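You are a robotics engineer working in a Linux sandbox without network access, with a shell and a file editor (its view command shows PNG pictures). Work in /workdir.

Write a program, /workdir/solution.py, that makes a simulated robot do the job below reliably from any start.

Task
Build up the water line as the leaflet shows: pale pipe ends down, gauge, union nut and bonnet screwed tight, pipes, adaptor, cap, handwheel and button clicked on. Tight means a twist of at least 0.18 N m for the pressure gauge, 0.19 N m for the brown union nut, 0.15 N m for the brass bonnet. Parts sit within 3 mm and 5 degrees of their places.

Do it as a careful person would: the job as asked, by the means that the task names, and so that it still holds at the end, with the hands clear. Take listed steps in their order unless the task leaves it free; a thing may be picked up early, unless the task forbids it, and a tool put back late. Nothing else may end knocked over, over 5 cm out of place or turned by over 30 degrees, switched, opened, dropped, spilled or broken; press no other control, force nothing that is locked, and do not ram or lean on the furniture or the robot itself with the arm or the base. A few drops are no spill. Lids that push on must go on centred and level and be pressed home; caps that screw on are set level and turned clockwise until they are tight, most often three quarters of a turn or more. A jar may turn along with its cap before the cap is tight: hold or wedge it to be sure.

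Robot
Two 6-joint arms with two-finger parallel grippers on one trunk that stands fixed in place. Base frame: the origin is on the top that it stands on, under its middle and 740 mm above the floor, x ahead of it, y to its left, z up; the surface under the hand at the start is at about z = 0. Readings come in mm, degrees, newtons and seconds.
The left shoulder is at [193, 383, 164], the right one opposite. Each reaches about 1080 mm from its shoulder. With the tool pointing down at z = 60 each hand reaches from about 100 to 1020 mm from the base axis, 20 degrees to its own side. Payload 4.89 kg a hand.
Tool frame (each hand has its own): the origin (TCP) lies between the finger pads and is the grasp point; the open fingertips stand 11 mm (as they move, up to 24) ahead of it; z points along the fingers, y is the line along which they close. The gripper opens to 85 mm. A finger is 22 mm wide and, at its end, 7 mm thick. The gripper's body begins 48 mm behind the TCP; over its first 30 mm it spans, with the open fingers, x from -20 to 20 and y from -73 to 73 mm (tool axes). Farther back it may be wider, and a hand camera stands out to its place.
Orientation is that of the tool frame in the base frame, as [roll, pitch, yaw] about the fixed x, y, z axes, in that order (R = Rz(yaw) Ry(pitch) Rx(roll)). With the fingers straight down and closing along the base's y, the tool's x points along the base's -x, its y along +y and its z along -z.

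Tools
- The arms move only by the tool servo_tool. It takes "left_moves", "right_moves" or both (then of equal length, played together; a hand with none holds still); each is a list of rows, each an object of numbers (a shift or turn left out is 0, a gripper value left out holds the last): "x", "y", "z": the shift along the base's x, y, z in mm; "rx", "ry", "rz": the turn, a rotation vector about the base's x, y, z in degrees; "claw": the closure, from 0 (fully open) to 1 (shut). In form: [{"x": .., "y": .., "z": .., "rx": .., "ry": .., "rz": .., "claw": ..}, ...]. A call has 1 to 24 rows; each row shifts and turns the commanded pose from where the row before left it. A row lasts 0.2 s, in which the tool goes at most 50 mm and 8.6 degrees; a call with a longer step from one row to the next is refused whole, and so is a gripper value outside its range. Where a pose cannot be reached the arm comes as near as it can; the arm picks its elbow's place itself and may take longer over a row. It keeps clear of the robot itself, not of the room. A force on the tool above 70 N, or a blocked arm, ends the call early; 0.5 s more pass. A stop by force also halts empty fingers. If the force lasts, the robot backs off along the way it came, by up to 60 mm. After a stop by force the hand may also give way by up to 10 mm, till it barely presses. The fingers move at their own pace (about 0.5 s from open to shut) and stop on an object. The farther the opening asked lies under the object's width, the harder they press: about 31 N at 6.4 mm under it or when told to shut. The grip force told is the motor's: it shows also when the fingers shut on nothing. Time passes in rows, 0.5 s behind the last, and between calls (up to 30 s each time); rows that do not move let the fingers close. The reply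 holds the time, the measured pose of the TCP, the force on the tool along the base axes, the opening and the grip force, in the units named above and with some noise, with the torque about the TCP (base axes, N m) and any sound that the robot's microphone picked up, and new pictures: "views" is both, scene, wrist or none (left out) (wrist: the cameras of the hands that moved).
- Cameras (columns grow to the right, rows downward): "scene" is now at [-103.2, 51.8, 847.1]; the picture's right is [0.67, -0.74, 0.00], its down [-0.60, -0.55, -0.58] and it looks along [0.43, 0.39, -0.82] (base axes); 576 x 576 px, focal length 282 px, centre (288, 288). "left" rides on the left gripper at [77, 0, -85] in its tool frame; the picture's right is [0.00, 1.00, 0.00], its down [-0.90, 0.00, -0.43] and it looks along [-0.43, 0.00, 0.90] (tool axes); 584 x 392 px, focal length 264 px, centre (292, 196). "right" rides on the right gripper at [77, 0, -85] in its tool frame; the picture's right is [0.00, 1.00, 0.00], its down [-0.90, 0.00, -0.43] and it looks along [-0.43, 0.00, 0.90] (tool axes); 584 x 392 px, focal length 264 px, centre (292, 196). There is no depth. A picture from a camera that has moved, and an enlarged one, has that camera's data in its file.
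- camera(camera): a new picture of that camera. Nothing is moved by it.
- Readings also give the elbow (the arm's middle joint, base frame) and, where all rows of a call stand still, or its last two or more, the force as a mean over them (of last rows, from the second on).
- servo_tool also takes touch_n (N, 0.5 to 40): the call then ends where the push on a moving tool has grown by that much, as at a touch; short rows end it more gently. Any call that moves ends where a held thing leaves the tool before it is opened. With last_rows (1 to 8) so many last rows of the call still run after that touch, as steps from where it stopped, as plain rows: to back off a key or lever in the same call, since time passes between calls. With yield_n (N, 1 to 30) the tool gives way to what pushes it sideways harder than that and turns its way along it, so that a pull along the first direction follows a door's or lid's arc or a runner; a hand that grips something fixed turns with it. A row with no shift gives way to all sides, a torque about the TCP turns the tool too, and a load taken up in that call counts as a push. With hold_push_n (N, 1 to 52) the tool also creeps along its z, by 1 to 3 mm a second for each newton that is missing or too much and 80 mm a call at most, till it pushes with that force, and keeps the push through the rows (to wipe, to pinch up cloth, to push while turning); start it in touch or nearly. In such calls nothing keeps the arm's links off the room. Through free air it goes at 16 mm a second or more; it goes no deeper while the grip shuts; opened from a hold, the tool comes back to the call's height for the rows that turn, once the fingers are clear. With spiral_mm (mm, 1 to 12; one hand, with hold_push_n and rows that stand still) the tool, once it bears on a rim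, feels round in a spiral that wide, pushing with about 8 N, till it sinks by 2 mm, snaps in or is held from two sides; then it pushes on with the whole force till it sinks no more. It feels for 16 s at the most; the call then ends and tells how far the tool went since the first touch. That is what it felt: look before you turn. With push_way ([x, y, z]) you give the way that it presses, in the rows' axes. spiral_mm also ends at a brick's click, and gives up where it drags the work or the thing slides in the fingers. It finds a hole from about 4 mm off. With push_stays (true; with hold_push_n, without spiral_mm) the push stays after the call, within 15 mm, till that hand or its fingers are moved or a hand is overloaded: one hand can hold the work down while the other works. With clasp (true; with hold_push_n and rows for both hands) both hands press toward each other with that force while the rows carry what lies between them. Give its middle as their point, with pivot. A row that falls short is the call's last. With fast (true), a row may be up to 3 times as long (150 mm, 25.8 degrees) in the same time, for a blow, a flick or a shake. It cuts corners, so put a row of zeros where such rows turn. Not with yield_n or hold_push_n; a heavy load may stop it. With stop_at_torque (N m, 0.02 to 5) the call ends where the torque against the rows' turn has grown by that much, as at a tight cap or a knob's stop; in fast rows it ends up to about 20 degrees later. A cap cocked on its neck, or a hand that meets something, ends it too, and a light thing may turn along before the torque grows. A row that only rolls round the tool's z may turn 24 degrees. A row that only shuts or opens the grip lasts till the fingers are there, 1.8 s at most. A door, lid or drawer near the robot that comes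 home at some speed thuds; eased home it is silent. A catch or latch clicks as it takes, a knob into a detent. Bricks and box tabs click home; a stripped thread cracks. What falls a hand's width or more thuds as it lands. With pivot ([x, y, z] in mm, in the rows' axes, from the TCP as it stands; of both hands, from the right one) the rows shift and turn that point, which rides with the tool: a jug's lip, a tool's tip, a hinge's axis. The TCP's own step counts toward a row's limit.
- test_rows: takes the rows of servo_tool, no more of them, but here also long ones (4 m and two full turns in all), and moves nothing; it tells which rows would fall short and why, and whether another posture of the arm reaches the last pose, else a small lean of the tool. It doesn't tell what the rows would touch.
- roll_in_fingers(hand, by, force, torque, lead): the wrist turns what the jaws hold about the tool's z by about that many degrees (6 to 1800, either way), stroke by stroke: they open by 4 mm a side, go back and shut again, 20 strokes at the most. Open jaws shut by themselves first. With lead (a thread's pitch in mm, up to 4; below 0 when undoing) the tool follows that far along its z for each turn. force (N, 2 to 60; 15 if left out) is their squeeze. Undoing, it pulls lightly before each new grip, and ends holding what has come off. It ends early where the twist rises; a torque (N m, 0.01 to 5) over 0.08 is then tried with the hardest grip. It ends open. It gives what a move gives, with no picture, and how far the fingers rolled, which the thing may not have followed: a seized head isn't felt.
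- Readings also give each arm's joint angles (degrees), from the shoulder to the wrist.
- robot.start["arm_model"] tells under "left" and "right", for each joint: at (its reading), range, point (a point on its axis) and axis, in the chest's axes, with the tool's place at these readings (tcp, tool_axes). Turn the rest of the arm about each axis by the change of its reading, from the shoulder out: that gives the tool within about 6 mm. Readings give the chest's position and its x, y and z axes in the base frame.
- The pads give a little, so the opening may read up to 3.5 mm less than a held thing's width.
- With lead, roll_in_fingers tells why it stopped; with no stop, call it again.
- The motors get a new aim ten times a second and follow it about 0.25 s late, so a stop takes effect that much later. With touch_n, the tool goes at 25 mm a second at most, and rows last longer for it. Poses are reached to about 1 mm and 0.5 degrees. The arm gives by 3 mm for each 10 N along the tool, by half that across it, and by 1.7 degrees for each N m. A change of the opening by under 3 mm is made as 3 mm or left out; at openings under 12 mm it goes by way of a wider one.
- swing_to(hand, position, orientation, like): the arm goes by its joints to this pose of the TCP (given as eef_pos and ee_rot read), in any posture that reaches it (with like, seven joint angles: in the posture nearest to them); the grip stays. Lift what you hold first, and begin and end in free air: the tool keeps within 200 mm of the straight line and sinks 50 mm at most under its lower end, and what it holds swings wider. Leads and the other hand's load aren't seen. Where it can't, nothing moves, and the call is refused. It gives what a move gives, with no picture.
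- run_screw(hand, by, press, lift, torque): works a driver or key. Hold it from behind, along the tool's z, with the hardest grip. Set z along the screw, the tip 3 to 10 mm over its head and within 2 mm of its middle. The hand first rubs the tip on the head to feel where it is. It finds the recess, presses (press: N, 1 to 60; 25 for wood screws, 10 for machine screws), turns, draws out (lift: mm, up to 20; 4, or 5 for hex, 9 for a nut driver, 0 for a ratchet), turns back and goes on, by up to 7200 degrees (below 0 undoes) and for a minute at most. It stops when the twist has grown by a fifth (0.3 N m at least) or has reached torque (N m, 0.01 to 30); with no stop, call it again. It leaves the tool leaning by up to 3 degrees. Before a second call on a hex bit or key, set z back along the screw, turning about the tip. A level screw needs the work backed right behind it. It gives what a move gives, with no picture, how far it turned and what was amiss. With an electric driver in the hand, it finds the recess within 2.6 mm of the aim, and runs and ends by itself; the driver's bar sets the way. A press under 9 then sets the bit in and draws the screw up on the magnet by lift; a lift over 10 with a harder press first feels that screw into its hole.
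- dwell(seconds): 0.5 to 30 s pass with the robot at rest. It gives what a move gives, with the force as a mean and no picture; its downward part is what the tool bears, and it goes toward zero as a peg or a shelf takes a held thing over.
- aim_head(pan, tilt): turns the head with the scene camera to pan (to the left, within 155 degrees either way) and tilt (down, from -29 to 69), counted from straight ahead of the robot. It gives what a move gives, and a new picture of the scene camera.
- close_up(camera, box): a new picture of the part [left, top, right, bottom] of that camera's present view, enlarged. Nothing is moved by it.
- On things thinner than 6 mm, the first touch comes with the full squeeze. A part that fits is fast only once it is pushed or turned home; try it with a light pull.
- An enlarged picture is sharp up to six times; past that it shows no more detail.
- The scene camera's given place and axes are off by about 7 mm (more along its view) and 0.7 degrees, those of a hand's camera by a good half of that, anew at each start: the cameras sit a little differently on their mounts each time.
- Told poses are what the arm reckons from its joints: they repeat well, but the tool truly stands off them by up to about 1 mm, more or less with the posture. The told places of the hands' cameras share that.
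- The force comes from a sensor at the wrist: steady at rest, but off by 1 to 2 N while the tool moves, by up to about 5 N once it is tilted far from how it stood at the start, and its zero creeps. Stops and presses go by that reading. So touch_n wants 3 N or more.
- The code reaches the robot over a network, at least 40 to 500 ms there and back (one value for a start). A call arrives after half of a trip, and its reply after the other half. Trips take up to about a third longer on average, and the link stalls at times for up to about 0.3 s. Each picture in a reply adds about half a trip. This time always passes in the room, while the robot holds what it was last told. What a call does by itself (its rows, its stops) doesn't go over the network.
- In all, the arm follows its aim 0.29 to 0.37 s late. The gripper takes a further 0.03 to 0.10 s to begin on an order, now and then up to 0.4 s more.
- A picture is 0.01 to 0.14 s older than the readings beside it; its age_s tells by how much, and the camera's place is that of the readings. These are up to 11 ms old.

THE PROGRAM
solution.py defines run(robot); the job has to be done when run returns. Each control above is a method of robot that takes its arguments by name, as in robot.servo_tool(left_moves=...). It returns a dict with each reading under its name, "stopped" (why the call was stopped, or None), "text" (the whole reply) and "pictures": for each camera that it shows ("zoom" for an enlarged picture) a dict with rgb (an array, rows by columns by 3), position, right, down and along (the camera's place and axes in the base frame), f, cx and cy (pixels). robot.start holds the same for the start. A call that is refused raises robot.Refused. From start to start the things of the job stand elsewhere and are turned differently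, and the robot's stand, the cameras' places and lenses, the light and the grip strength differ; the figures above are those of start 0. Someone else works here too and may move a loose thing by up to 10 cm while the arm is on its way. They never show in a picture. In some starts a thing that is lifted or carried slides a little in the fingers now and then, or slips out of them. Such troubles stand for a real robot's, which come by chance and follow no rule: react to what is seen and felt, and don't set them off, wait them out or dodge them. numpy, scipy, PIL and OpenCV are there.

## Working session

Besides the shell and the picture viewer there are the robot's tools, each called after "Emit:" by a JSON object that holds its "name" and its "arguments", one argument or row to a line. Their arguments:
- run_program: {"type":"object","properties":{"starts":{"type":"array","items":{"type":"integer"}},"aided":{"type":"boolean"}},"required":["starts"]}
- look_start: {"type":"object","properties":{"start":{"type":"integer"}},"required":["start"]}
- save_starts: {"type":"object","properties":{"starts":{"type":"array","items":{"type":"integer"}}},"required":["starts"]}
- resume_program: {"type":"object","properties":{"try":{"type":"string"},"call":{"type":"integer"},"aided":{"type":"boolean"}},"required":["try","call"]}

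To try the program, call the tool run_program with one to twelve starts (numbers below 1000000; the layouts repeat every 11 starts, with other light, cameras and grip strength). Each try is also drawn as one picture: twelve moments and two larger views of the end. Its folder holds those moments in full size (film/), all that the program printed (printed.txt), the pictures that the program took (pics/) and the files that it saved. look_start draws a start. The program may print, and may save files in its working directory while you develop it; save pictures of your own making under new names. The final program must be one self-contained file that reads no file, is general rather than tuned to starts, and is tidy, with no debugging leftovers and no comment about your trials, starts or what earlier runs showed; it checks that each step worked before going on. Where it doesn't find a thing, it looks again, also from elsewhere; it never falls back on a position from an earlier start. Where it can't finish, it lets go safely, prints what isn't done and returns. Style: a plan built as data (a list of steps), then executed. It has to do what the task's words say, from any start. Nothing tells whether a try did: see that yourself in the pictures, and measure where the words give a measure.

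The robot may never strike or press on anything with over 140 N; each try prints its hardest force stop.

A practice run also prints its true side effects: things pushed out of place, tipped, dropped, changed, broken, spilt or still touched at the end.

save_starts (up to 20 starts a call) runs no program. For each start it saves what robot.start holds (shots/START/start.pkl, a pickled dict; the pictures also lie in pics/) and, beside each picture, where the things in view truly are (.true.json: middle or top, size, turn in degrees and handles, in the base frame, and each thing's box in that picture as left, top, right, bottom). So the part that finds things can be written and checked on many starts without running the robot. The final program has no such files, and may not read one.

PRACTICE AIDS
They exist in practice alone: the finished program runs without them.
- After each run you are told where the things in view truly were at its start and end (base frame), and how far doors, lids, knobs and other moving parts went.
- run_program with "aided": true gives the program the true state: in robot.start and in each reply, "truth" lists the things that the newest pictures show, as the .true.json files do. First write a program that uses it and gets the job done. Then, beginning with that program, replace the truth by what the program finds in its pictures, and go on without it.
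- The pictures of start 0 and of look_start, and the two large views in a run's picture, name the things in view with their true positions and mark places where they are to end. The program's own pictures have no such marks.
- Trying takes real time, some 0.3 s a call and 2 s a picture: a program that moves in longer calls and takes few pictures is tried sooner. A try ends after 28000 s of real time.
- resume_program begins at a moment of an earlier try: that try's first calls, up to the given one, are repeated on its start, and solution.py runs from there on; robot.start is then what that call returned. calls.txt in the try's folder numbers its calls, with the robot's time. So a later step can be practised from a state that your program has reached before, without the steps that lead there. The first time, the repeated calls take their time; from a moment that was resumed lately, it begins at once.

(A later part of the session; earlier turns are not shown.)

```bash
cd /workdir && cat src/10_head.py src/20_shape.py src/30_data.py
```

```text
"""Builds up the water line of the leaflet with the arm that stands nearest to its manifold.

Every part is a solid of revolution. Its outline serves to find it in the hand camera's pictures, to measure
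its pose (on the bench, in the fingers and on the line), to choose grips and to keep the arm clear of it.
Lengths are in mm and angles in degrees. A pose is a 4 x 4 matrix; a part's origin is the middle of the end
that goes down, and its z runs along its axis.
"""
import heapq
from dataclasses import dataclass
from functools import cache, cached_property
from itertools import islice

import cv2
import numpy as np
from scipy import ndimage
from scipy.optimize import least_squares
from scipy.spatial.transform import Rotation

UP = np.array([0.0, 0.0, 1.0])


class Trouble(Exception):
    """An attempt went wrong; the step looks again and starts over."""


# ---------------------------------------------------------------- poses

def pose(shift=(0, 0, 0), turn=(0, 0, 0)):
    """The pose with this position and this rotation vector."""
    result = np.eye(4)
    result[:3, :3] = Rotation.from_rotvec(turn, degrees=True).as_matrix()
    result[:3, 3] = shift
    return result


def spin(angle):
    return pose(turn=(0, 0, angle))


def pitch(angle):
    return pose(turn=(0, angle, 0))


def along(length):
    return pose((0, 0, length))


def invert(frame):
    return np.linalg.inv(frame)


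def apply(frame, points):
    return np.asarray(points, float) @ frame[:3, :3].T + frame[:3, 3]


def difference(start, end):
    """Shift and rotation vector, in base axes, that lead from one pose to another."""
    turn = Rotation.from_matrix(end[:3, :3] @ start[:3, :3].T).as_rotvec(degrees=True)
    return np.r_[end[:3, 3] - start[:3, 3], turn]


def lean(frame):
    """Angle between a pose's z and the vertical."""
    return float(np.degrees(np.arccos(np.clip(frame[2, 2], -1, 1))))


def slant(tool):
    """Angle between the fingers and straight down."""
    return 180 - lean(tool)


def norm(vectors):
    return np.linalg.norm(vectors, axis=-1)


def unit(vectors):
    return vectors / np.maximum(norm(vectors), 1e-9)[..., None]


def dot(a, b):
    return np.sum(a * b, axis=-1)


def lattice(*axes):
    """All combinations of the given coordinates, one a row."""
    return np.stack(np.meshgrid(*axes, indexing="ij"), -1).reshape(-1, len(axes)).astype(float)


def segment_distance(points, start, end):
    way = end - start
    share = np.clip(dot(points - start, way) / dot(way, way), 0, 1)
    return norm(points - start - share[..., None] * way)


# ---------------------------------------------------------------- shapes

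MATERIALS = ("bench", "brown", "pale", "blue", "brass", "red", "orange", "black", "white", "steel", "wood")


class Shape:
    """A solid of revolution, from its outline: (radius, height, material up to the next corner), anticlockwise."""

    CELL = 0.2

    def __init__(self, *outline):
        self.corners = np.array([corner[:2] for corner in outline], float)
        self.materials = [MATERIALS.index(corner[2]) for corner in outline]
        self.radius, self.height = self.corners.max(0)
        self.middle = np.array([0, 0, self.height / 2])
        self.reach = float(norm(self.corners - [0, self.height / 2]).max())
        self.faces = [(a, b) for a, b in zip(self.corners, np.roll(self.corners, -1, 0)) if a[0] + b[0] > 0]

    @cached_property
    def section(self):
        """Material of each cell of the half section, 0 for air."""
        pixels = np.rint(self.corners / self.CELL + [0, 1]).astype(np.int32)
        size = pixels.max(0)[::-1] + 2
        solid = cv2.fillPoly(np.zeros(size, np.uint8), [pixels], 1)
        skin = np.zeros(size, np.uint8)
        for a, b, material in zip(pixels, np.roll(pixels, -1, 0), self.materials):
            if a[0] + b[0] > 0:
                cv2.line(skin, a.tolist(), b.tolist(), material)
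        nearest = ndimage.distance_transform_edt(skin == 0, return_distances=False, return_indices=True)
        return skin[tuple(nearest)] * solid

    @cached_property
    def core(self):
        """The half section less a thin skin, so that a surface does not hide itself."""
        return cv2.erode((self.section > 0).astype(np.uint8), np.ones((3, 3), np.uint8))

    def _look_up(self, table, points):
        row = np.clip(points[..., 2] / self.CELL + 1.5, 0, table.shape[0] - 1).astype(int)
        column = np.minimum(np.hypot(points[..., 0], points[..., 1]) / self.CELL + 0.5, table.shape[1] - 1)
        return table[row, column.astype(int)]

    def cast(self, eye, rays):
        """The material that each ray from the eye meets first, 0 for none."""
        depth = dot(self.middle - eye, rays)[:, None] + np.arange(-self.reach, self.reach, 0.8)
        met = self._look_up(self.section, eye + depth[..., None] * rays[:, None])
        return met[np.arange(len(met)), (met > 0).argmax(1)]

    def hides(self, eye, points):
        steps = np.arange(0.7, 2 * self.reach, 0.7)[:, None]
        return self._look_up(self.core, points[:, None] + steps * unit(eye - points)[:, None]).any(1)

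    def edges(self, eye):
        """Points and directions of the rims and flanks that show as edges from the eye."""
        points, directions = [], []
        for radius, height in self.corners[self.corners[:, 0] > 0]:
            angle = np.linspace(0, 2 * np.pi, int(24 + 2 * radius), endpoint=False)
            points.append(np.c_[radius * np.cos(angle), radius * np.sin(angle), np.full_like(angle, height)])
            directions.append(np.c_[-np.sin(angle), np.cos(angle), 0 * angle])
        for start, end in self.faces:
            widening, rise = end - start
            grazing = (rise * start[0] + widening * (eye[2] - start[1])) / (rise * np.hypot(*eye[:2]) + 1e-9)
            if rise > 2 and abs(grazing) < 1:
                radius, height = np.linspace(start, end, int(rise / 1.5) + 3)[1:-1].T
                for angle in np.arctan2(eye[1], eye[0]) + np.array([-1, 1]) * np.arccos(grazing):
                    points.append(np.c_[radius * np.cos(angle), radius * np.sin(angle), height])
                    way = unit(np.array([widening * np.cos(angle), widening * np.sin(angle), rise]))
                    directions.append(np.tile(way, (len(radius), 1)))
        points, directions = np.concatenate(points), np.concatenate(directions)
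        seen = ~self.hides(eye, points)
        return points[seen], directions[seen]

    def skin(self, spacing):
        """Points all over the surface."""
        rings = np.concatenate([np.linspace(a, b, int(norm(b - a) / spacing) + 2)[:-1] for a, b in self.faces])
        points = []
        for radius, height in rings:
            angle = np.linspace(0, 2 * np.pi, int(2 * np.pi * radius / spacing) + 1, endpoint=False)
            points.append(np.c_[radius * np.cos(angle), radius * np.sin(angle), np.full_like(angle, height)])
        return np.concatenate(points)

    def lowest(self, frame):
        """Height of the lowest point in this pose."""
        sine = np.hypot(frame[0, 2], frame[1, 2])
        return float(frame[2, 3] + np.min(self.corners[:, 1] * frame[2, 2] - self.corners[:, 0] * sine))

    def resting(self, place, heading, leaning, level=0.0):
        """The pose on a level surface, with the middle over this place and the axis leaning to this heading."""
        frame = spin(heading) @ pitch(leaning) @ pose(-self.middle)
        return pose((place[0], place[1], level - self.lowest(frame))) @ frame

    @cached_property
    def weight(self):
        """Height of the centre of mass."""
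        row, column = np.nonzero(self.section)
        return np.average((row - 1) * self.CELL, weights=column)

    @cached_property
    def settles(self):
        """For each whole degree of lean, the lean to which the shape falls when it is let go on a level surface."""
        angles = np.radians(np.arange(181))[:, None]
        height = np.max((self.weight - self.corners[:, 1]) * np.cos(angles) + self.corners[:, 0] * np.sin(angles), 1)
        leans = np.arange(181)
        for _ in range(180):
            around = np.clip(leans[:, None] + np.arange(-3, 4), 0, 180)
            leans = around[np.arange(181), height[around].argmin(1)]
        return leans

    @property
    def rests(self):
        return np.unique(self.settles)


# ---------------------------------------------------------------- the kit

@dataclass(frozen=True, eq=False)
class Part:
    name: str
    shape: Shape
    bands: tuple          # where fingers may hold it: (lowest height, highest height, width); the first is for fitting
    tips: float           # the fingertips' height on the part when it is held from above for fitting
    squeeze: float = 85   # how far under its width the jaws are told to shut

    @cached_property
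    def skin(self):
        return self.shape.skin(1.4)


def pipe(name, length, tips):
    outline = Shape((11, 0, "pale"), (12.5, 2, "pale"), (12.5, 20, "brown"), (12.5, length - 1, "brown"),
                    (11, length, "brown"))
    return Part(name, outline, ((2, length - 1, 25),), tips)


LONG_PIPE = pipe("long brown pipe", 85, tips=62)
SHORT_PIPE = pipe("short brown pipe", 52, tips=30)
ADAPTOR = Part("blue adaptor", Shape(
    (12.8, 0, "blue"), (17, 0, "blue"), (17, 30, "blue"), (10.2, 30, "brass"), (10.2, 43, "brass"),
    (6, 43, "brass"), (6, 18, "blue"), (12.8, 18, "blue")), ((0, 30, 34),), tips=10)
STRAINER = Part("orange strainer washer", Shape(
    (0, 0, "steel"), (5.3, 0, "steel"), (5.3, 12, "orange"), (9.25, 12, "orange"), (9.25, 16, "orange"),
    (4, 16, "orange"), (4, 12, "black"), (0, 12, "black")), ((12, 16, 18.5),), tips=11, squeeze=3)
GAUGE = Part("pressure gauge", Shape(
    (10.5, 0, "brass"), (15, 0, "brass"), (15, 17, "brass"), (6.5, 17, "brass"), (6.5, 24, "black"),
    (24, 24, "black"), (26, 26, "black"), (26, 41.5, "steel"), (26.5, 45, "steel"), (24.3, 46, "white"),
    (0, 46, "white"), (0, 14, "brass"), (10.5, 14, "brass")), ((26, 46, 52.5),), tips=27)
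GASKET = Part("black union gasket", Shape(
    (9, 0, "black"), (11.8, 0, "black"), (11.8, 7, "black"), (18, 7, "black"), (18, 11, "black"),
    (9, 11, "black")), ((7, 11, 36),), tips=6, squeeze=12)
TAIL = Part("brown union tail", Shape(
    (6, 0, "brown"), (8.5, 0, "brown"), (8.5, 5, "brown"), (18.5, 5, "brown"), (18.5, 10, "brown"),
    (16, 10, "brown"), (15.8, 35, "brown"), (12.75, 35, "brown"), (12.75, 17, "brown"), (6, 17, "brown")),
    ((11, 35, 31.5), (5, 10, 37)), tips=16)
NUT = Part("brown union nut", Shape(
    (20, 0, "brown"), (26.2, 0, "brown"), (26.2, 21, "brown"), (24.5, 23, "brown"), (16.5, 23, "brown"),
    (16.5, 19, "brown"), (20, 19, "brown")), ((0, 21, 53),), tips=5)
CAP = Part("white test cap", Shape(
    (12.8, 0, "white"), (16.4, 0, "white"), (16.4, 23, "white"), (14.4, 26, "white"), (0, 26, "white"),
    (0, 20, "white"), (12.8, 20, "white")), ((0, 23, 32.5),), tips=7)
JUMPER = Part("brass jumper", Shape(
    (0, 0, "red"), (9, 0, "red"), (9, 3, "brass"), (9, 5, "brass"), (3, 5, "brass"), (3, 29, "brass"),
    (0, 29, "brass")), ((6, 29, 6), (0, 5, 18)), tips=20)
BONNET = Part("brass bonnet", Shape(
    (5, 0, "brass"), (10, 0, "brass"), (10, 8, "brass"), (13.5, 8, "brass"), (13.5, 22, "brass"),
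    (4.5, 22, "brass"), (4.5, 57, "brass"), (0, 57, "brass"), (0, 20, "brass"), (5, 20, "brass")),
    ((8, 22, 31), (24, 57, 9)), tips=11)
DOME = Part("chrome cover dome", Shape(
    (24, 0, "steel"), (26, 0, "steel"), (25.8, 10, "steel"), (23, 19, "steel"), (17, 22.5, "steel"),
    (5.3, 23, "steel"), (5.3, 20, "steel"), (17, 19, "steel"), (24, 14, "steel")), ((0, 11, 52),), tips=2.5)
HANDWHEEL = Part("red handwheel", Shape(
    (4.7, 0, "red"), (9, 0, "red"), (9, 9, "red"), (22.6, 9, "red"), (22.6, 20, "red"), (20.8, 22, "red"),
    (5.3, 22, "red"), (5.3, 16, "red"), (0, 16, "red"), (0, 13, "red"), (4.7, 13, "red")),
    ((9, 21, 46),), tips=6)
BUTTON = Part("blue index button", Shape(
    (0, 0, "blue"), (5, 0, "blue"), (5, 5, "blue"), (8.5, 5, "blue"), (8.5, 12, "blue"), (7, 13.5, "blue"),
    (0, 13.5, "blue")), ((5, 12, 17),), tips=6)

PARTS = (LONG_PIPE, SHORT_PIPE, ADAPTOR, STRAINER, GAUGE, GASKET, TAIL, NUT, CAP, JUMPER, BONNET, DOME,
         HANDWHEEL, BUTTON)


@dataclass(frozen=True, eq=False)
class Port:
    """An upright opening of the manifold, whose origin is on the bench under its middle and whose y runs along it."""
    offset: float
    outer: float
    inner: float

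    RIM = 70.2

    @cached_property
    def shape(self):
        return Shape((self.inner, 0, "brown"), (self.outer, 0, "brown"), (self.outer, self.RIM, "brown"),
                     (self.inner, self.RIM, "brown"))

    def edges(self, eye):
        points, directions = self.shape.edges(eye)
        rim = points[:, 2] == self.RIM
        return points[rim], directions[rim]


VALVE, UNION, TEE = PORTS = Port(-95, 14.6, 10.65), Port(0, 19.1, 12.25), Port(95, 16.3, 12.8)
BOARD = (40, 140, 20)      # half width, half length and height of the manifold's board
RUN = (17, 136, 56)        # the same of the pipe run on it
```

```bash
cd /workdir && cat src/40_arm.py src/50_view.py src/60_plan.py
```

```text
# ---------------------------------------------------------------- the arm

CAMERA = np.array([77.0, 0.0, -85.0])      # in the tool frame
FINGERS_DOWN = pitch(180)


def fingertips(opening):
    """How far the fingertips stand ahead of the TCP."""
    return float(np.sqrt(57 ** 2 - (opening / 2 - 4.5) ** 2) - 31.5)


def balls(points, radius):
    return np.c_[points, np.full(len(points), radius)]


def pad_points(opening):
    """Points on the two fingers, in the tool frame."""
    half, tip = opening / 2, fingertips(opening)
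    pad = lattice(np.linspace(-11, 11, 7), half + np.array([0, 3.5, 7]), tip - np.array([0, 8, 20, 36]))
    back = lattice([-8, -3, 3, 8], [half + 13], tip - np.array([6, 16, 28]))
    finger = np.r_[pad, back]
    return np.r_[finger, finger * [1, -1, 1]]


def hand_balls(opening):
    """Balls (x, y, z, radius) that fill the hand behind the fingers, with its camera, in the tool frame."""
    half, tip = opening / 2, fingertips(opening)
    links = np.array([[0, half + 12, tip - 42], [0, half + 17, tip - 52], [0, 0.7 * half + 27, 0.5 * tip - 66],
                      [0, 0.45 * half + 37, -80], [0, half / 2 + 6, tip - 58], [0, 20, -62], [0, 0, -62]])
    links = np.r_[links + [7, 0, 0], links - [7, 0, 0]]
    return np.r_[balls(np.r_[links, links * [1, -1, 1]], 14),
                 balls(lattice([0], [0], [-110, -140, -175, -210, -242, -265]), 46),
                 balls(lattice([68, 88], [-12, 12], [-97, -115]), 19),
                 balls(lattice([-43], [-10, 10], [-94, -120]), 19)]


def lowest_of_hand(tool, opening):
    hand = np.r_[hand_balls(opening), balls(pad_points(opening), -2)]
    return float(np.min(apply(tool, hand[:, :3])[:, 2] - hand[:, 3]))


class Arm:
    """Kinematics of one six-joint arm. Joint values come as rows of six; the left arm mirrors the right one."""

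    UPPER, FORE, OFFSET, WRIST, TOOL, LINK = 425.0, 392.0, 134.0, 100.0, 242.0, 72.0
    LOW, HIGH = np.array([-165, -80, 12, -60, 18, -171]), np.array([165, 100, 162, 265, 162, 171])
    MAST = np.array([[-65.0, 0, 0], [-90.0, 0, 600]])

    def __init__(self, side, start):
        self.shoulder = np.array(start["chest position"]) + start["arm_model"][side]["point"][0]
        self.mirror = np.array([1, 1 if side == "right" else -1, 1])

    def _links(self, joints):
        pan, lift, elbow, bend, swing, roll = np.radians(joints).T[..., None]
        ahead = np.c_[np.cos(pan), np.sin(pan), 0 * pan]
        aside = np.cross(UP, ahead)
        dip = lift + elbow - bend
        link = ahead * np.cos(dip) - UP * np.sin(dip)
        z = aside * np.cos(swing) - (UP * np.cos(dip) + ahead * np.sin(dip)) * np.sin(swing)
        x = -link * np.cos(roll) - np.cross(z, link) * np.sin(roll)
        upper = self.UPPER * (ahead * np.sin(lift) + UP * np.cos(lift))
        fore = self.FORE * (ahead * np.sin(lift + elbow) + UP * np.cos(lift + elbow))
        return [vector * self.mirror for vector in (aside, upper, fore, link, x, z)]

    def tool(self, joints):
        """The tool's pose for each row of joint values."""
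        aside, upper, fore, link, x, z = self._links(joints)
        tcp = self.shoulder + upper + fore + self.OFFSET * aside + self.WRIST * link + self.TOOL * z
        frames = np.tile(np.eye(4), (len(joints), 1, 1))
        frames[:, :3] = np.stack([x, np.cross(z, x), z, tcp], -1)
        return frames

    def joints(self, frames):
        """Joint values for each tool pose, elbow up; a row of NaN where it is out of reach."""
        frames = np.asarray(frames)
        x, z = frames[:, :3, 0] * self.mirror, frames[:, :3, 2] * self.mirror
        centre = (frames[:, :3, 3] - self.shoulder) * self.mirror - self.TOOL * z
        with np.errstate(invalid="ignore"):
            span = np.hypot(centre[:, 0], centre[:, 1])
            pan = np.arctan2(centre[:, 1], centre[:, 0]) - np.arcsin(self.OFFSET / span)
            ahead = np.c_[np.cos(pan), np.sin(pan), 0 * pan]
            swing = np.arccos(dot(z, np.cross(UP, ahead)))
            dip = np.arctan2(-dot(z, ahead), -z[:, 2])
            link = ahead * np.cos(dip)[:, None] - UP * np.sin(dip)[:, None]
            out, up = dot(centre - self.WRIST * link, ahead), centre[:, 2] - self.WRIST * link[:, 2]
            elbow = np.arccos((out ** 2 + up ** 2 - self.UPPER ** 2 - self.FORE ** 2) / (2 * self.UPPER * self.FORE))
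            lift = np.arctan2(out, up) - np.arctan2(self.FORE * np.sin(elbow), self.UPPER + self.FORE * np.cos(elbow))
            roll = np.arctan2(-dot(x, np.cross(z, link)), -dot(x, link))
            joints = np.degrees(np.c_[pan, lift, elbow, lift + elbow - dip, swing, roll])
            joints[~((joints > self.LOW) & (joints < self.HIGH)).all(1) | (span < self.OFFSET + 20)] = np.nan
        return joints

    def link_balls(self, joints):
        """Centres of balls of the radius LINK that fill the forearm and the wrist."""
        aside, upper, fore, link = self._links(joints)[:4]
        shares = [(0.4, 0, 0), (0.6, 0, 0), (0.8, 0, 0), (1.03, -10, 0), (1, 60, 0), (1, 134, -20), (1, 134, 40)]
        return np.stack([self.shoulder + upper + a * fore + b * aside + c * link for a, b, c in shares], 1)

    def covers(self, joints, points):
        """Which of the points (one list for each row of joint values) lie in the base, shoulder or upper arm."""
        aside, upper = (vector[:, None] for vector in self._links(joints)[:2])
        root = self.shoulder + 138 * aside
        return (segment_distance(points, self.shoulder * [1, 1, 0], self.shoulder) < 78) \
            | (segment_distance(points, self.shoulder, root) < 72) | (segment_distance(points, root, root + upper) < 72)

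    def self_gap(self, joints, opening):
        """How much nearer the controller lets the arm come to the robot's own body."""
        aside, upper, fore, link, x, z = (vector[:, None] for vector in self._links(joints))
        wrist = self.shoulder + upper + fore + self.OFFSET * aside
        hand = np.array([[0, opening / 2 + 2, 2, 25], [0, -opening / 2 - 2, 2, 25], [84, 0, -102, 23],
                         [0, opening / 5 + 33, -53, 37], [0, -opening / 5 - 33, -53, 37], [0, 0, -150, 47],
                         [0, 0, -215, 47], [0, 0, -280, 47], [-43, 0, -110, 21]])
        centres = wrist + self.WRIST * link + hand[:, :1] * x + hand[:, 1:2] * np.cross(z, x) \
            + (self.TOOL + hand[:, 2:3]) * z
        centres = np.concatenate([centres, wrist + np.array([[13], [94]]) * link], 1)
        radii = np.r_[hand[:, 3], 75, 75]
        root = self.shoulder + 136 * aside
        body = np.minimum(segment_distance(centres, root, root + upper) - 78.5,
                          segment_distance(centres, self.shoulder * [1, 1, 0], self.shoulder) - 89)
        body = np.minimum(body, segment_distance(centres, *self.MAST) - 50) - radii
        forearm = segment_distance(centres[:, :5], self.shoulder + upper, self.shoulder + upper + fore) - 50 - radii[:5]
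        elbow = self.shoulder + upper + np.array([[0], [70], [140]]) * aside
        mast = segment_distance(np.concatenate([elbow, elbow[:, 2:] - 0.3 * upper], 1), *self.MAST) - 90
        return np.concatenate([body, forearm, mast], 1).min(1)


# ---------------------------------------------------------------- pictures

class Lens:
    """A camera's pose and optics."""

    def __init__(self, frame, focal, centre, size):
        self.frame, self.focal, self.centre, self.size = frame, focal, centre, size

    @property
    def eye(self):
        return self.frame[:3, 3]

    def project(self, points):
        local = (points - self.eye) @ self.frame[:3, :3]
        return self.centre + self.focal * local[..., :2] / np.maximum(local[..., 2:], 1)

    def rays(self, pixels):
        return unit(np.c_[(pixels - self.centre) / self.focal, np.ones(len(pixels))]) @ self.frame[:3, :3].T

    def scale(self, points):
        """Pixels to the millimetre at these points."""
        return self.focal / np.maximum((points - self.eye) @ self.frame[:3, 2], 1)

    def within(self, pixels):
        return ((pixels > 2) & (pixels < self.size - 3)).all(-1)


class View(Lens):
    """A picture of the hand camera, with the fingers that stand in front of it."""

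    def __init__(self, picture, mount, tool, opening):
        axes = Rotation.from_matrix(np.column_stack([picture["right"], picture["down"], picture["along"]]))
        self.told = pose(picture["position"], axes.as_rotvec(degrees=True))
        self.rgb, self.tool, self.opening = picture["rgb"], tool, opening
        centre = np.array([picture["cx"], picture["cy"]]) - 0.5
        super().__init__(self.told @ mount, picture["f"], centre, np.array(self.rgb.shape[1::-1]))

    @cached_property
    def smooth(self):
        return cv2.GaussianBlur(self.rgb.astype(np.float32), (0, 0), 0.9)

    @staticmethod
    def sample(image, pixels):
        pixels = pixels.astype(np.float32)
        return cv2.remap(image, pixels[..., 0], pixels[..., 1], cv2.INTER_LINEAR, borderMode=cv2.BORDER_REPLICATE)

    def behind_fingers(self, points):
        """Which points the fingers and their links hide, or nearly."""
        half, tip = self.opening / 2, fingertips(self.opening)
        to_tool = invert(self.tool)
        eye, points = apply(to_tool, self.eye), apply(to_tool, points)
        hidden = np.zeros(len(points), bool)
        for box in ([(-12, half - 1, tip - 45), (12, half + 14, tip + 1)],
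                    [(-21, half - 6, -90), (21, half + 36, tip - 38)], [(-24, -1, -90), (24, 45, -46)]):
            for side in (1, -1):
                with np.errstate(divide="ignore", invalid="ignore"):
                    cuts = (np.array(box)[:, None] * [1, side, 1] - eye) / (points - eye)
                enter, leave = cuts.min(0).max(1), cuts.max(0).min(1)
                hidden |= (enter < leave) & (enter < 1)
        return hidden

    def across(self, points, directions):
        """Where edges should lie in the picture, and their normals there."""
        pixels = self.project(points)
        way = unit(self.project(points + 0.05 * directions) - pixels)
        return pixels, np.c_[way[:, 1], -way[:, 0]]

    def contrast(self, pixels, normals, length):
        """The change of colour along each normal, at every pixel up to this length either way."""
        line = pixels[:, None] + np.arange(-length - 1, length + 2)[:, None] * normals[:, None]
        beside = 1.5 * np.c_[-normals[:, 1], normals[:, 0]][:, None]
        colours = sum(self.sample(self.smooth, line + side * beside) for side in (-1, 0, 1)) / 3
        return norm(colours[:, 2:] - colours[:, :-2]) / 2

    def best_shift(self, points, directions, distance):
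        """The shift in the picture, by up to this distance, that lays the edges on the most contrast."""
        pixels, normals = self.across(points, directions)
        reach = int(distance * self.scale(points.mean(0))) + 1
        contrast = self.contrast(pixels, normals, reach + 1)
        stride = 1 + reach // 30
        merit = ndimage.maximum_filter1d(contrast / (contrast + 6), stride, axis=1)
        shifts = lattice(*[np.arange(-reach, reach + 1, stride)] * 2)
        shifts = shifts[norm(shifts) <= reach]
        places = np.rint(shifts @ normals.T).astype(int) + reach + 1
        return shifts[merit[np.arange(len(points)), places].mean(1).argmax()]

    def match(self, points, directions, distance, shift=0):
        """The strongest nearby edge for each model point: its pixel, its normal and a weight (0 for none)."""
        pixels, normals = self.across(points, directions)
        reach = max(2, int(distance * self.scale(points.mean(0)) + 0.5))
        contrast = self.contrast(pixels + shift, normals, reach + 1)
        steps, middle = np.arange(-reach, reach + 1), contrast[:, 1:-1]
        peaks = middle * (middle >= contrast[:, :-2]) * (middle >= contrast[:, 2:]) * np.exp(-(steps / reach) ** 2)
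        best = peaks.argmax(1)
        before, peak, after = (contrast[np.arange(len(points)), best + k] for k in range(3))
        offset = steps[best] + np.clip(0.5 * (before - after) / np.minimum(before - 2 * peak + after, -1e-6), -1, 1)
        found = pixels + shift + offset[:, None] * normals
        return found, normals, (peaks.max(1) > 1.2) * self.within(found) * peak / (peak + 4)

    def misfit(self, points, found, normals, weights):
        """Weighted distances, in mm at the points, between model points and their matched edges."""
        return dot(self.project(points) - found, normals) * weights / self.scale(points)


def visible_edges(model, frame, view, others=()):
    """The model's edges, in its own frame, that neither the fingers nor the other (shape, pose) pairs hide."""
    points, directions = model.edges(apply(invert(frame), view.eye))
    placed = apply(frame, points)
    seen = view.within(view.project(placed)) & ~view.behind_fingers(placed)
    for shape, other in others:
        seen &= ~shape.hides(apply(invert(other), view.eye), apply(invert(other), placed))
    return points[seen], directions[seen]


def fit(model, views, place, spread, search, others=()):
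    """Lays a model's edges on those in the views.

    place turns a list of values into the model's pose; spread tells how far each value may well lie from zero,
    and search how far off the edges may be at first. Gives the pose and the share of edges that were found.
    """
    values, spread = np.zeros(len(spread)), np.array(spread, float)
    support = 0.0
    for stage, distance in enumerate((1.5, 1.5, 1.0, 0.7, 0.6)):
        frame, matches = place(values), []
        for view in views:
            points, directions = visible_edges(model, frame, view, others)
            if len(points) >= 12:
                edges = apply(frame, points), directions @ frame[:3, :3].T
                shift = view.best_shift(*edges, search) if stage == 0 and search else 0
                matches.append((view, points, view.match(*edges, distance, shift)))
        if not matches:
            return frame, 0.0

        def misfits(trial):
            moved = place(trial)
            return np.concatenate([view.misfit(apply(moved, points), *match) for view, points, match in matches])

        softness = distance / 3

        def residuals(trial):
            misfit = misfits(trial)
            return np.r_[misfit / (1 + (misfit / softness) ** 2) ** 0.25, 0.4 * trial / spread]

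        values = least_squares(residuals, values, x_scale=spread, max_nfev=12).x
        weights = np.concatenate([match[2] for _, _, match in matches])
        support = float(np.mean((weights > 0) & (np.abs(misfits(values)) < 0.4 * weights)))
    return place(values), support


# ---------------------------------------------------------------- keeping clear

class Bench:
    """What stands on the bench around one arm: a height map of the fixed things, and the poses of the parts."""

    CELL = 2.0
    SIZE = (500, 860)

    def __init__(self, arm):
        self.origin = np.array([-150.0, arm.shoulder[1] - self.SIZE[1] * self.CELL / 2])
        self.level = 0.0
        self.manifold = None
        self.others = np.zeros(self.SIZE, np.int16)      # heights of the things that are no part of the job
        self.open = np.zeros(self.SIZE, bool)            # where the top has been seen
        self.places = {}
        self.fitted = []

    @cached_property
    def cells(self):
        """The middle of each cell."""
        return (lattice(*map(np.arange, self.SIZE)).reshape(*self.SIZE, 2) + 0.5) * self.CELL + self.origin

    def index(self, points):
        cells = np.clip((points[..., :2] - self.origin) / self.CELL, 0, np.array(self.SIZE) - 1).astype(int)
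        return cells[..., 0], cells[..., 1]

    def port(self, port):
        return self.manifold @ pose((0, port.offset, 0))

    def heights(self, without=()):
        heights = self.others.copy()
        solids = [apply(frame, part.skin) for part, frame in self.places.items() if part not in without]
        if self.manifold is not None:
            solids += [apply(self.port(port), lattice([0], [0], [port.RIM]) + disc(port.outer)) for port in PORTS]
            solids += [apply(self.manifold, lattice(np.arange(-w, w + 1), np.arange(-l, l + 1), [h]))
                       for w, l, h in (BOARD, RUN)]
        for points in solids:
            np.maximum.at(heights, self.index(points), np.rint(points[:, 2] - self.level).astype(np.int16))
        return heights


def disc(radius):
    points = lattice(*[np.arange(-radius, radius + 1)] * 2, [0])
    return points[norm(points) <= radius]


class Planner:
    """Tells which postures are clear of the bench's things and of the robot itself, and finds ways between them."""

    WIDEST = 44
    EFFORT = np.array([1.5, 1.5, 1.0, 0.8, 0.8, 0.5])

    def __init__(self, arm, bench, without=()):
        self.arm, self.bench = arm, bench
        grown = [bench.heights(without)]
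        for count in range(self.WIDEST):
            form = cv2.MORPH_CROSS if count % 2 else cv2.MORPH_RECT
            grown.append(cv2.dilate(grown[-1], cv2.getStructuringElement(form, (3, 3))))
        self.grown = np.stack(grown)

    def top(self, points, radius):
        """The greatest height within a radius of each point."""
        steps = np.minimum(np.rint(np.asarray(radius) / self.bench.CELL), self.WIDEST).astype(int)
        return self.grown[(steps, *self.bench.index(points))] + self.bench.level

    def _balls_clear(self, centres, radii):
        return np.all([centres[..., 2] - depth * radii > self.top(centres, width * radii)
                       for width, depth in ((0.5, 1), (0.85, 0.87), (1, 0.53))], (0, 2))

    def clear(self, joints, opening, margin, load=None, under=0.7):
        """Which rows of joint values keep this margin; fingers and load keep only 'under' to what lies below."""
        result = np.isfinite(joints[:, 0])
        result[result] = self.arm.self_gap(joints[result], opening) > min(margin, 6) - 4
        if result.any():
            frames, hand = self.arm.tool(joints[result]), hand_balls(opening)
            tips = pad_points(opening) if load is None else np.r_[pad_points(opening), load]
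            placed = np.r_[tips, hand[:, :3]] @ frames[:, :3, :3].transpose(0, 2, 1) + frames[:, None, :3, 3]
            tips, centres = placed[:, :len(tips)], placed[:, len(tips):]
            result[result] = (tips[..., 2] - under > self.top(tips, margin)).all(1) \
                & self._balls_clear(centres, hand[:, 3] + margin) \
                & self._balls_clear(self.arm.link_balls(joints[result]), np.array(Arm.LINK + margin))
        return result

    def in_sight(self, eyes, joints, target, nearest):
        """Which camera places see a target past the things farther than 'nearest' from it, and past the arm."""
        line = target + np.linspace(0, 1, 40)[:, None] * (eyes[:, None] - target)
        hidden = (line[..., 2] < self.top(line, 6)) & (norm((line - target)[..., :2]) > nearest)
        return ~(hidden | self.arm.covers(joints, line)).any(1)

    def rate(self, stops, opening, start=None):
        """The cost of each series of tool poses (first axis: the series): infinite unless all of it is clear."""
        count, length = stops.shape[:2]
        joints = self.arm.joints(stops.reshape(-1, 4, 4)).reshape(count, length, 6)
        passing = np.abs(np.diff(joints, axis=1)).max((1, 2), initial=0) < 60
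        cost = np.full(count, np.inf)
        for margin, price in ((2, 60), (4, 25), (8, 8), (14, 0)):
            for stop in range(length):
                passing[passing] = self.clear(joints[passing, stop], opening, margin)
            cost[passing] = price
        cost += np.maximum(0, np.abs(joints[..., 4] - 90).max(1) - 45)
        if start is not None:
            cost += 0.03 * np.abs(joints[:, -1] - start) @ self.EFFORT
        return np.nan_to_num(cost, nan=np.inf, posinf=np.inf)

    def between(self, start, end):
        """Joint values along the direct way, close enough to be checked and to be sent as rows."""
        tcp = self.arm.tool(np.linspace(start, end, 5))[:, :3, 3]
        count = max(np.abs(end - start).max() / 3, norm(np.diff(tcp, axis=0)).sum() / 12)
        return np.linspace(start, end, int(count) + 2)[1:]

    def way(self, start, goal, opening, load=None):
        """Joint values along a clear way, or None. It leads by way of raised and halfway poses where it has to."""
        ends = self.arm.tool(np.array([start, goal]))
        stops = [pose((0, 0, rise)) @ end for end in ends for rise in (30, 70, 120, 190)]
        stops += [end @ along(-back) for end in ends for back in (50, 110)]
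        nodes = np.r_[[start, goal], self.arm.joints(stops)]
        random = np.random.default_rng(0)
        for margin, extra in ((16, 6), (8, 20), (4, 40), (2, 60)):
            blend = start + random.uniform(0, 1, (extra, 1)) * (goal - start)
            frames = self.arm.tool(blend)
            frames[:, :3, 3] += random.uniform([-40, -90, 20], [160, 90, 220], (extra, 3))
            nodes = np.r_[nodes, self.arm.joints(frames)]
            nodes = nodes[np.isfinite(nodes[:, 0])]
            way = self._search(nodes, opening, load, margin)
            if way is not None:
                return way
        return None

    def _search(self, nodes, opening, load, margin):
        """The cheapest chain of direct ways from the first node to the second."""
        tcp = self.arm.tool(nodes)[:, :3, 3]
        usable = self.clear(nodes, opening, margin, load, margin)
        usable[1] = True
        lengths = norm((nodes[:, None] - nodes) * self.EFFORT) + 0.2 * norm(tcp[:, None] - tcp)
        queue, reached = [(0.0, 0.0, 0, 0)], {}
        while queue:
            _, cost, node, parent = heapq.heappop(queue)
            if node in reached:
                continue
            piece = self.between(nodes[parent], nodes[node]) if node else np.empty((0, 6))
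            if node and not self._piece_clear(piece, tcp[:2], opening, load, margin):
                continue
            reached[node] = np.r_[reached.get(parent, piece), piece]
            if node == 1:
                return reached[node]
            for other in np.flatnonzero(usable):
                total = cost + lengths[node, other] + 3
                heapq.heappush(queue, (total + lengths[other, 1], total, other, node))
        return None

    def _piece_clear(self, piece, ends, opening, load, margin):
        """The margin holds along the way; close to the two ends, which are given, a small one does."""
        tight = piece[~self.clear(piece, opening, margin, load, margin)]
        near = norm(self.arm.tool(tight)[:, None, :3, 3] - ends).min(1) < 45
        return near.all() and self.clear(tight, opening, 1.5, load).all()
```

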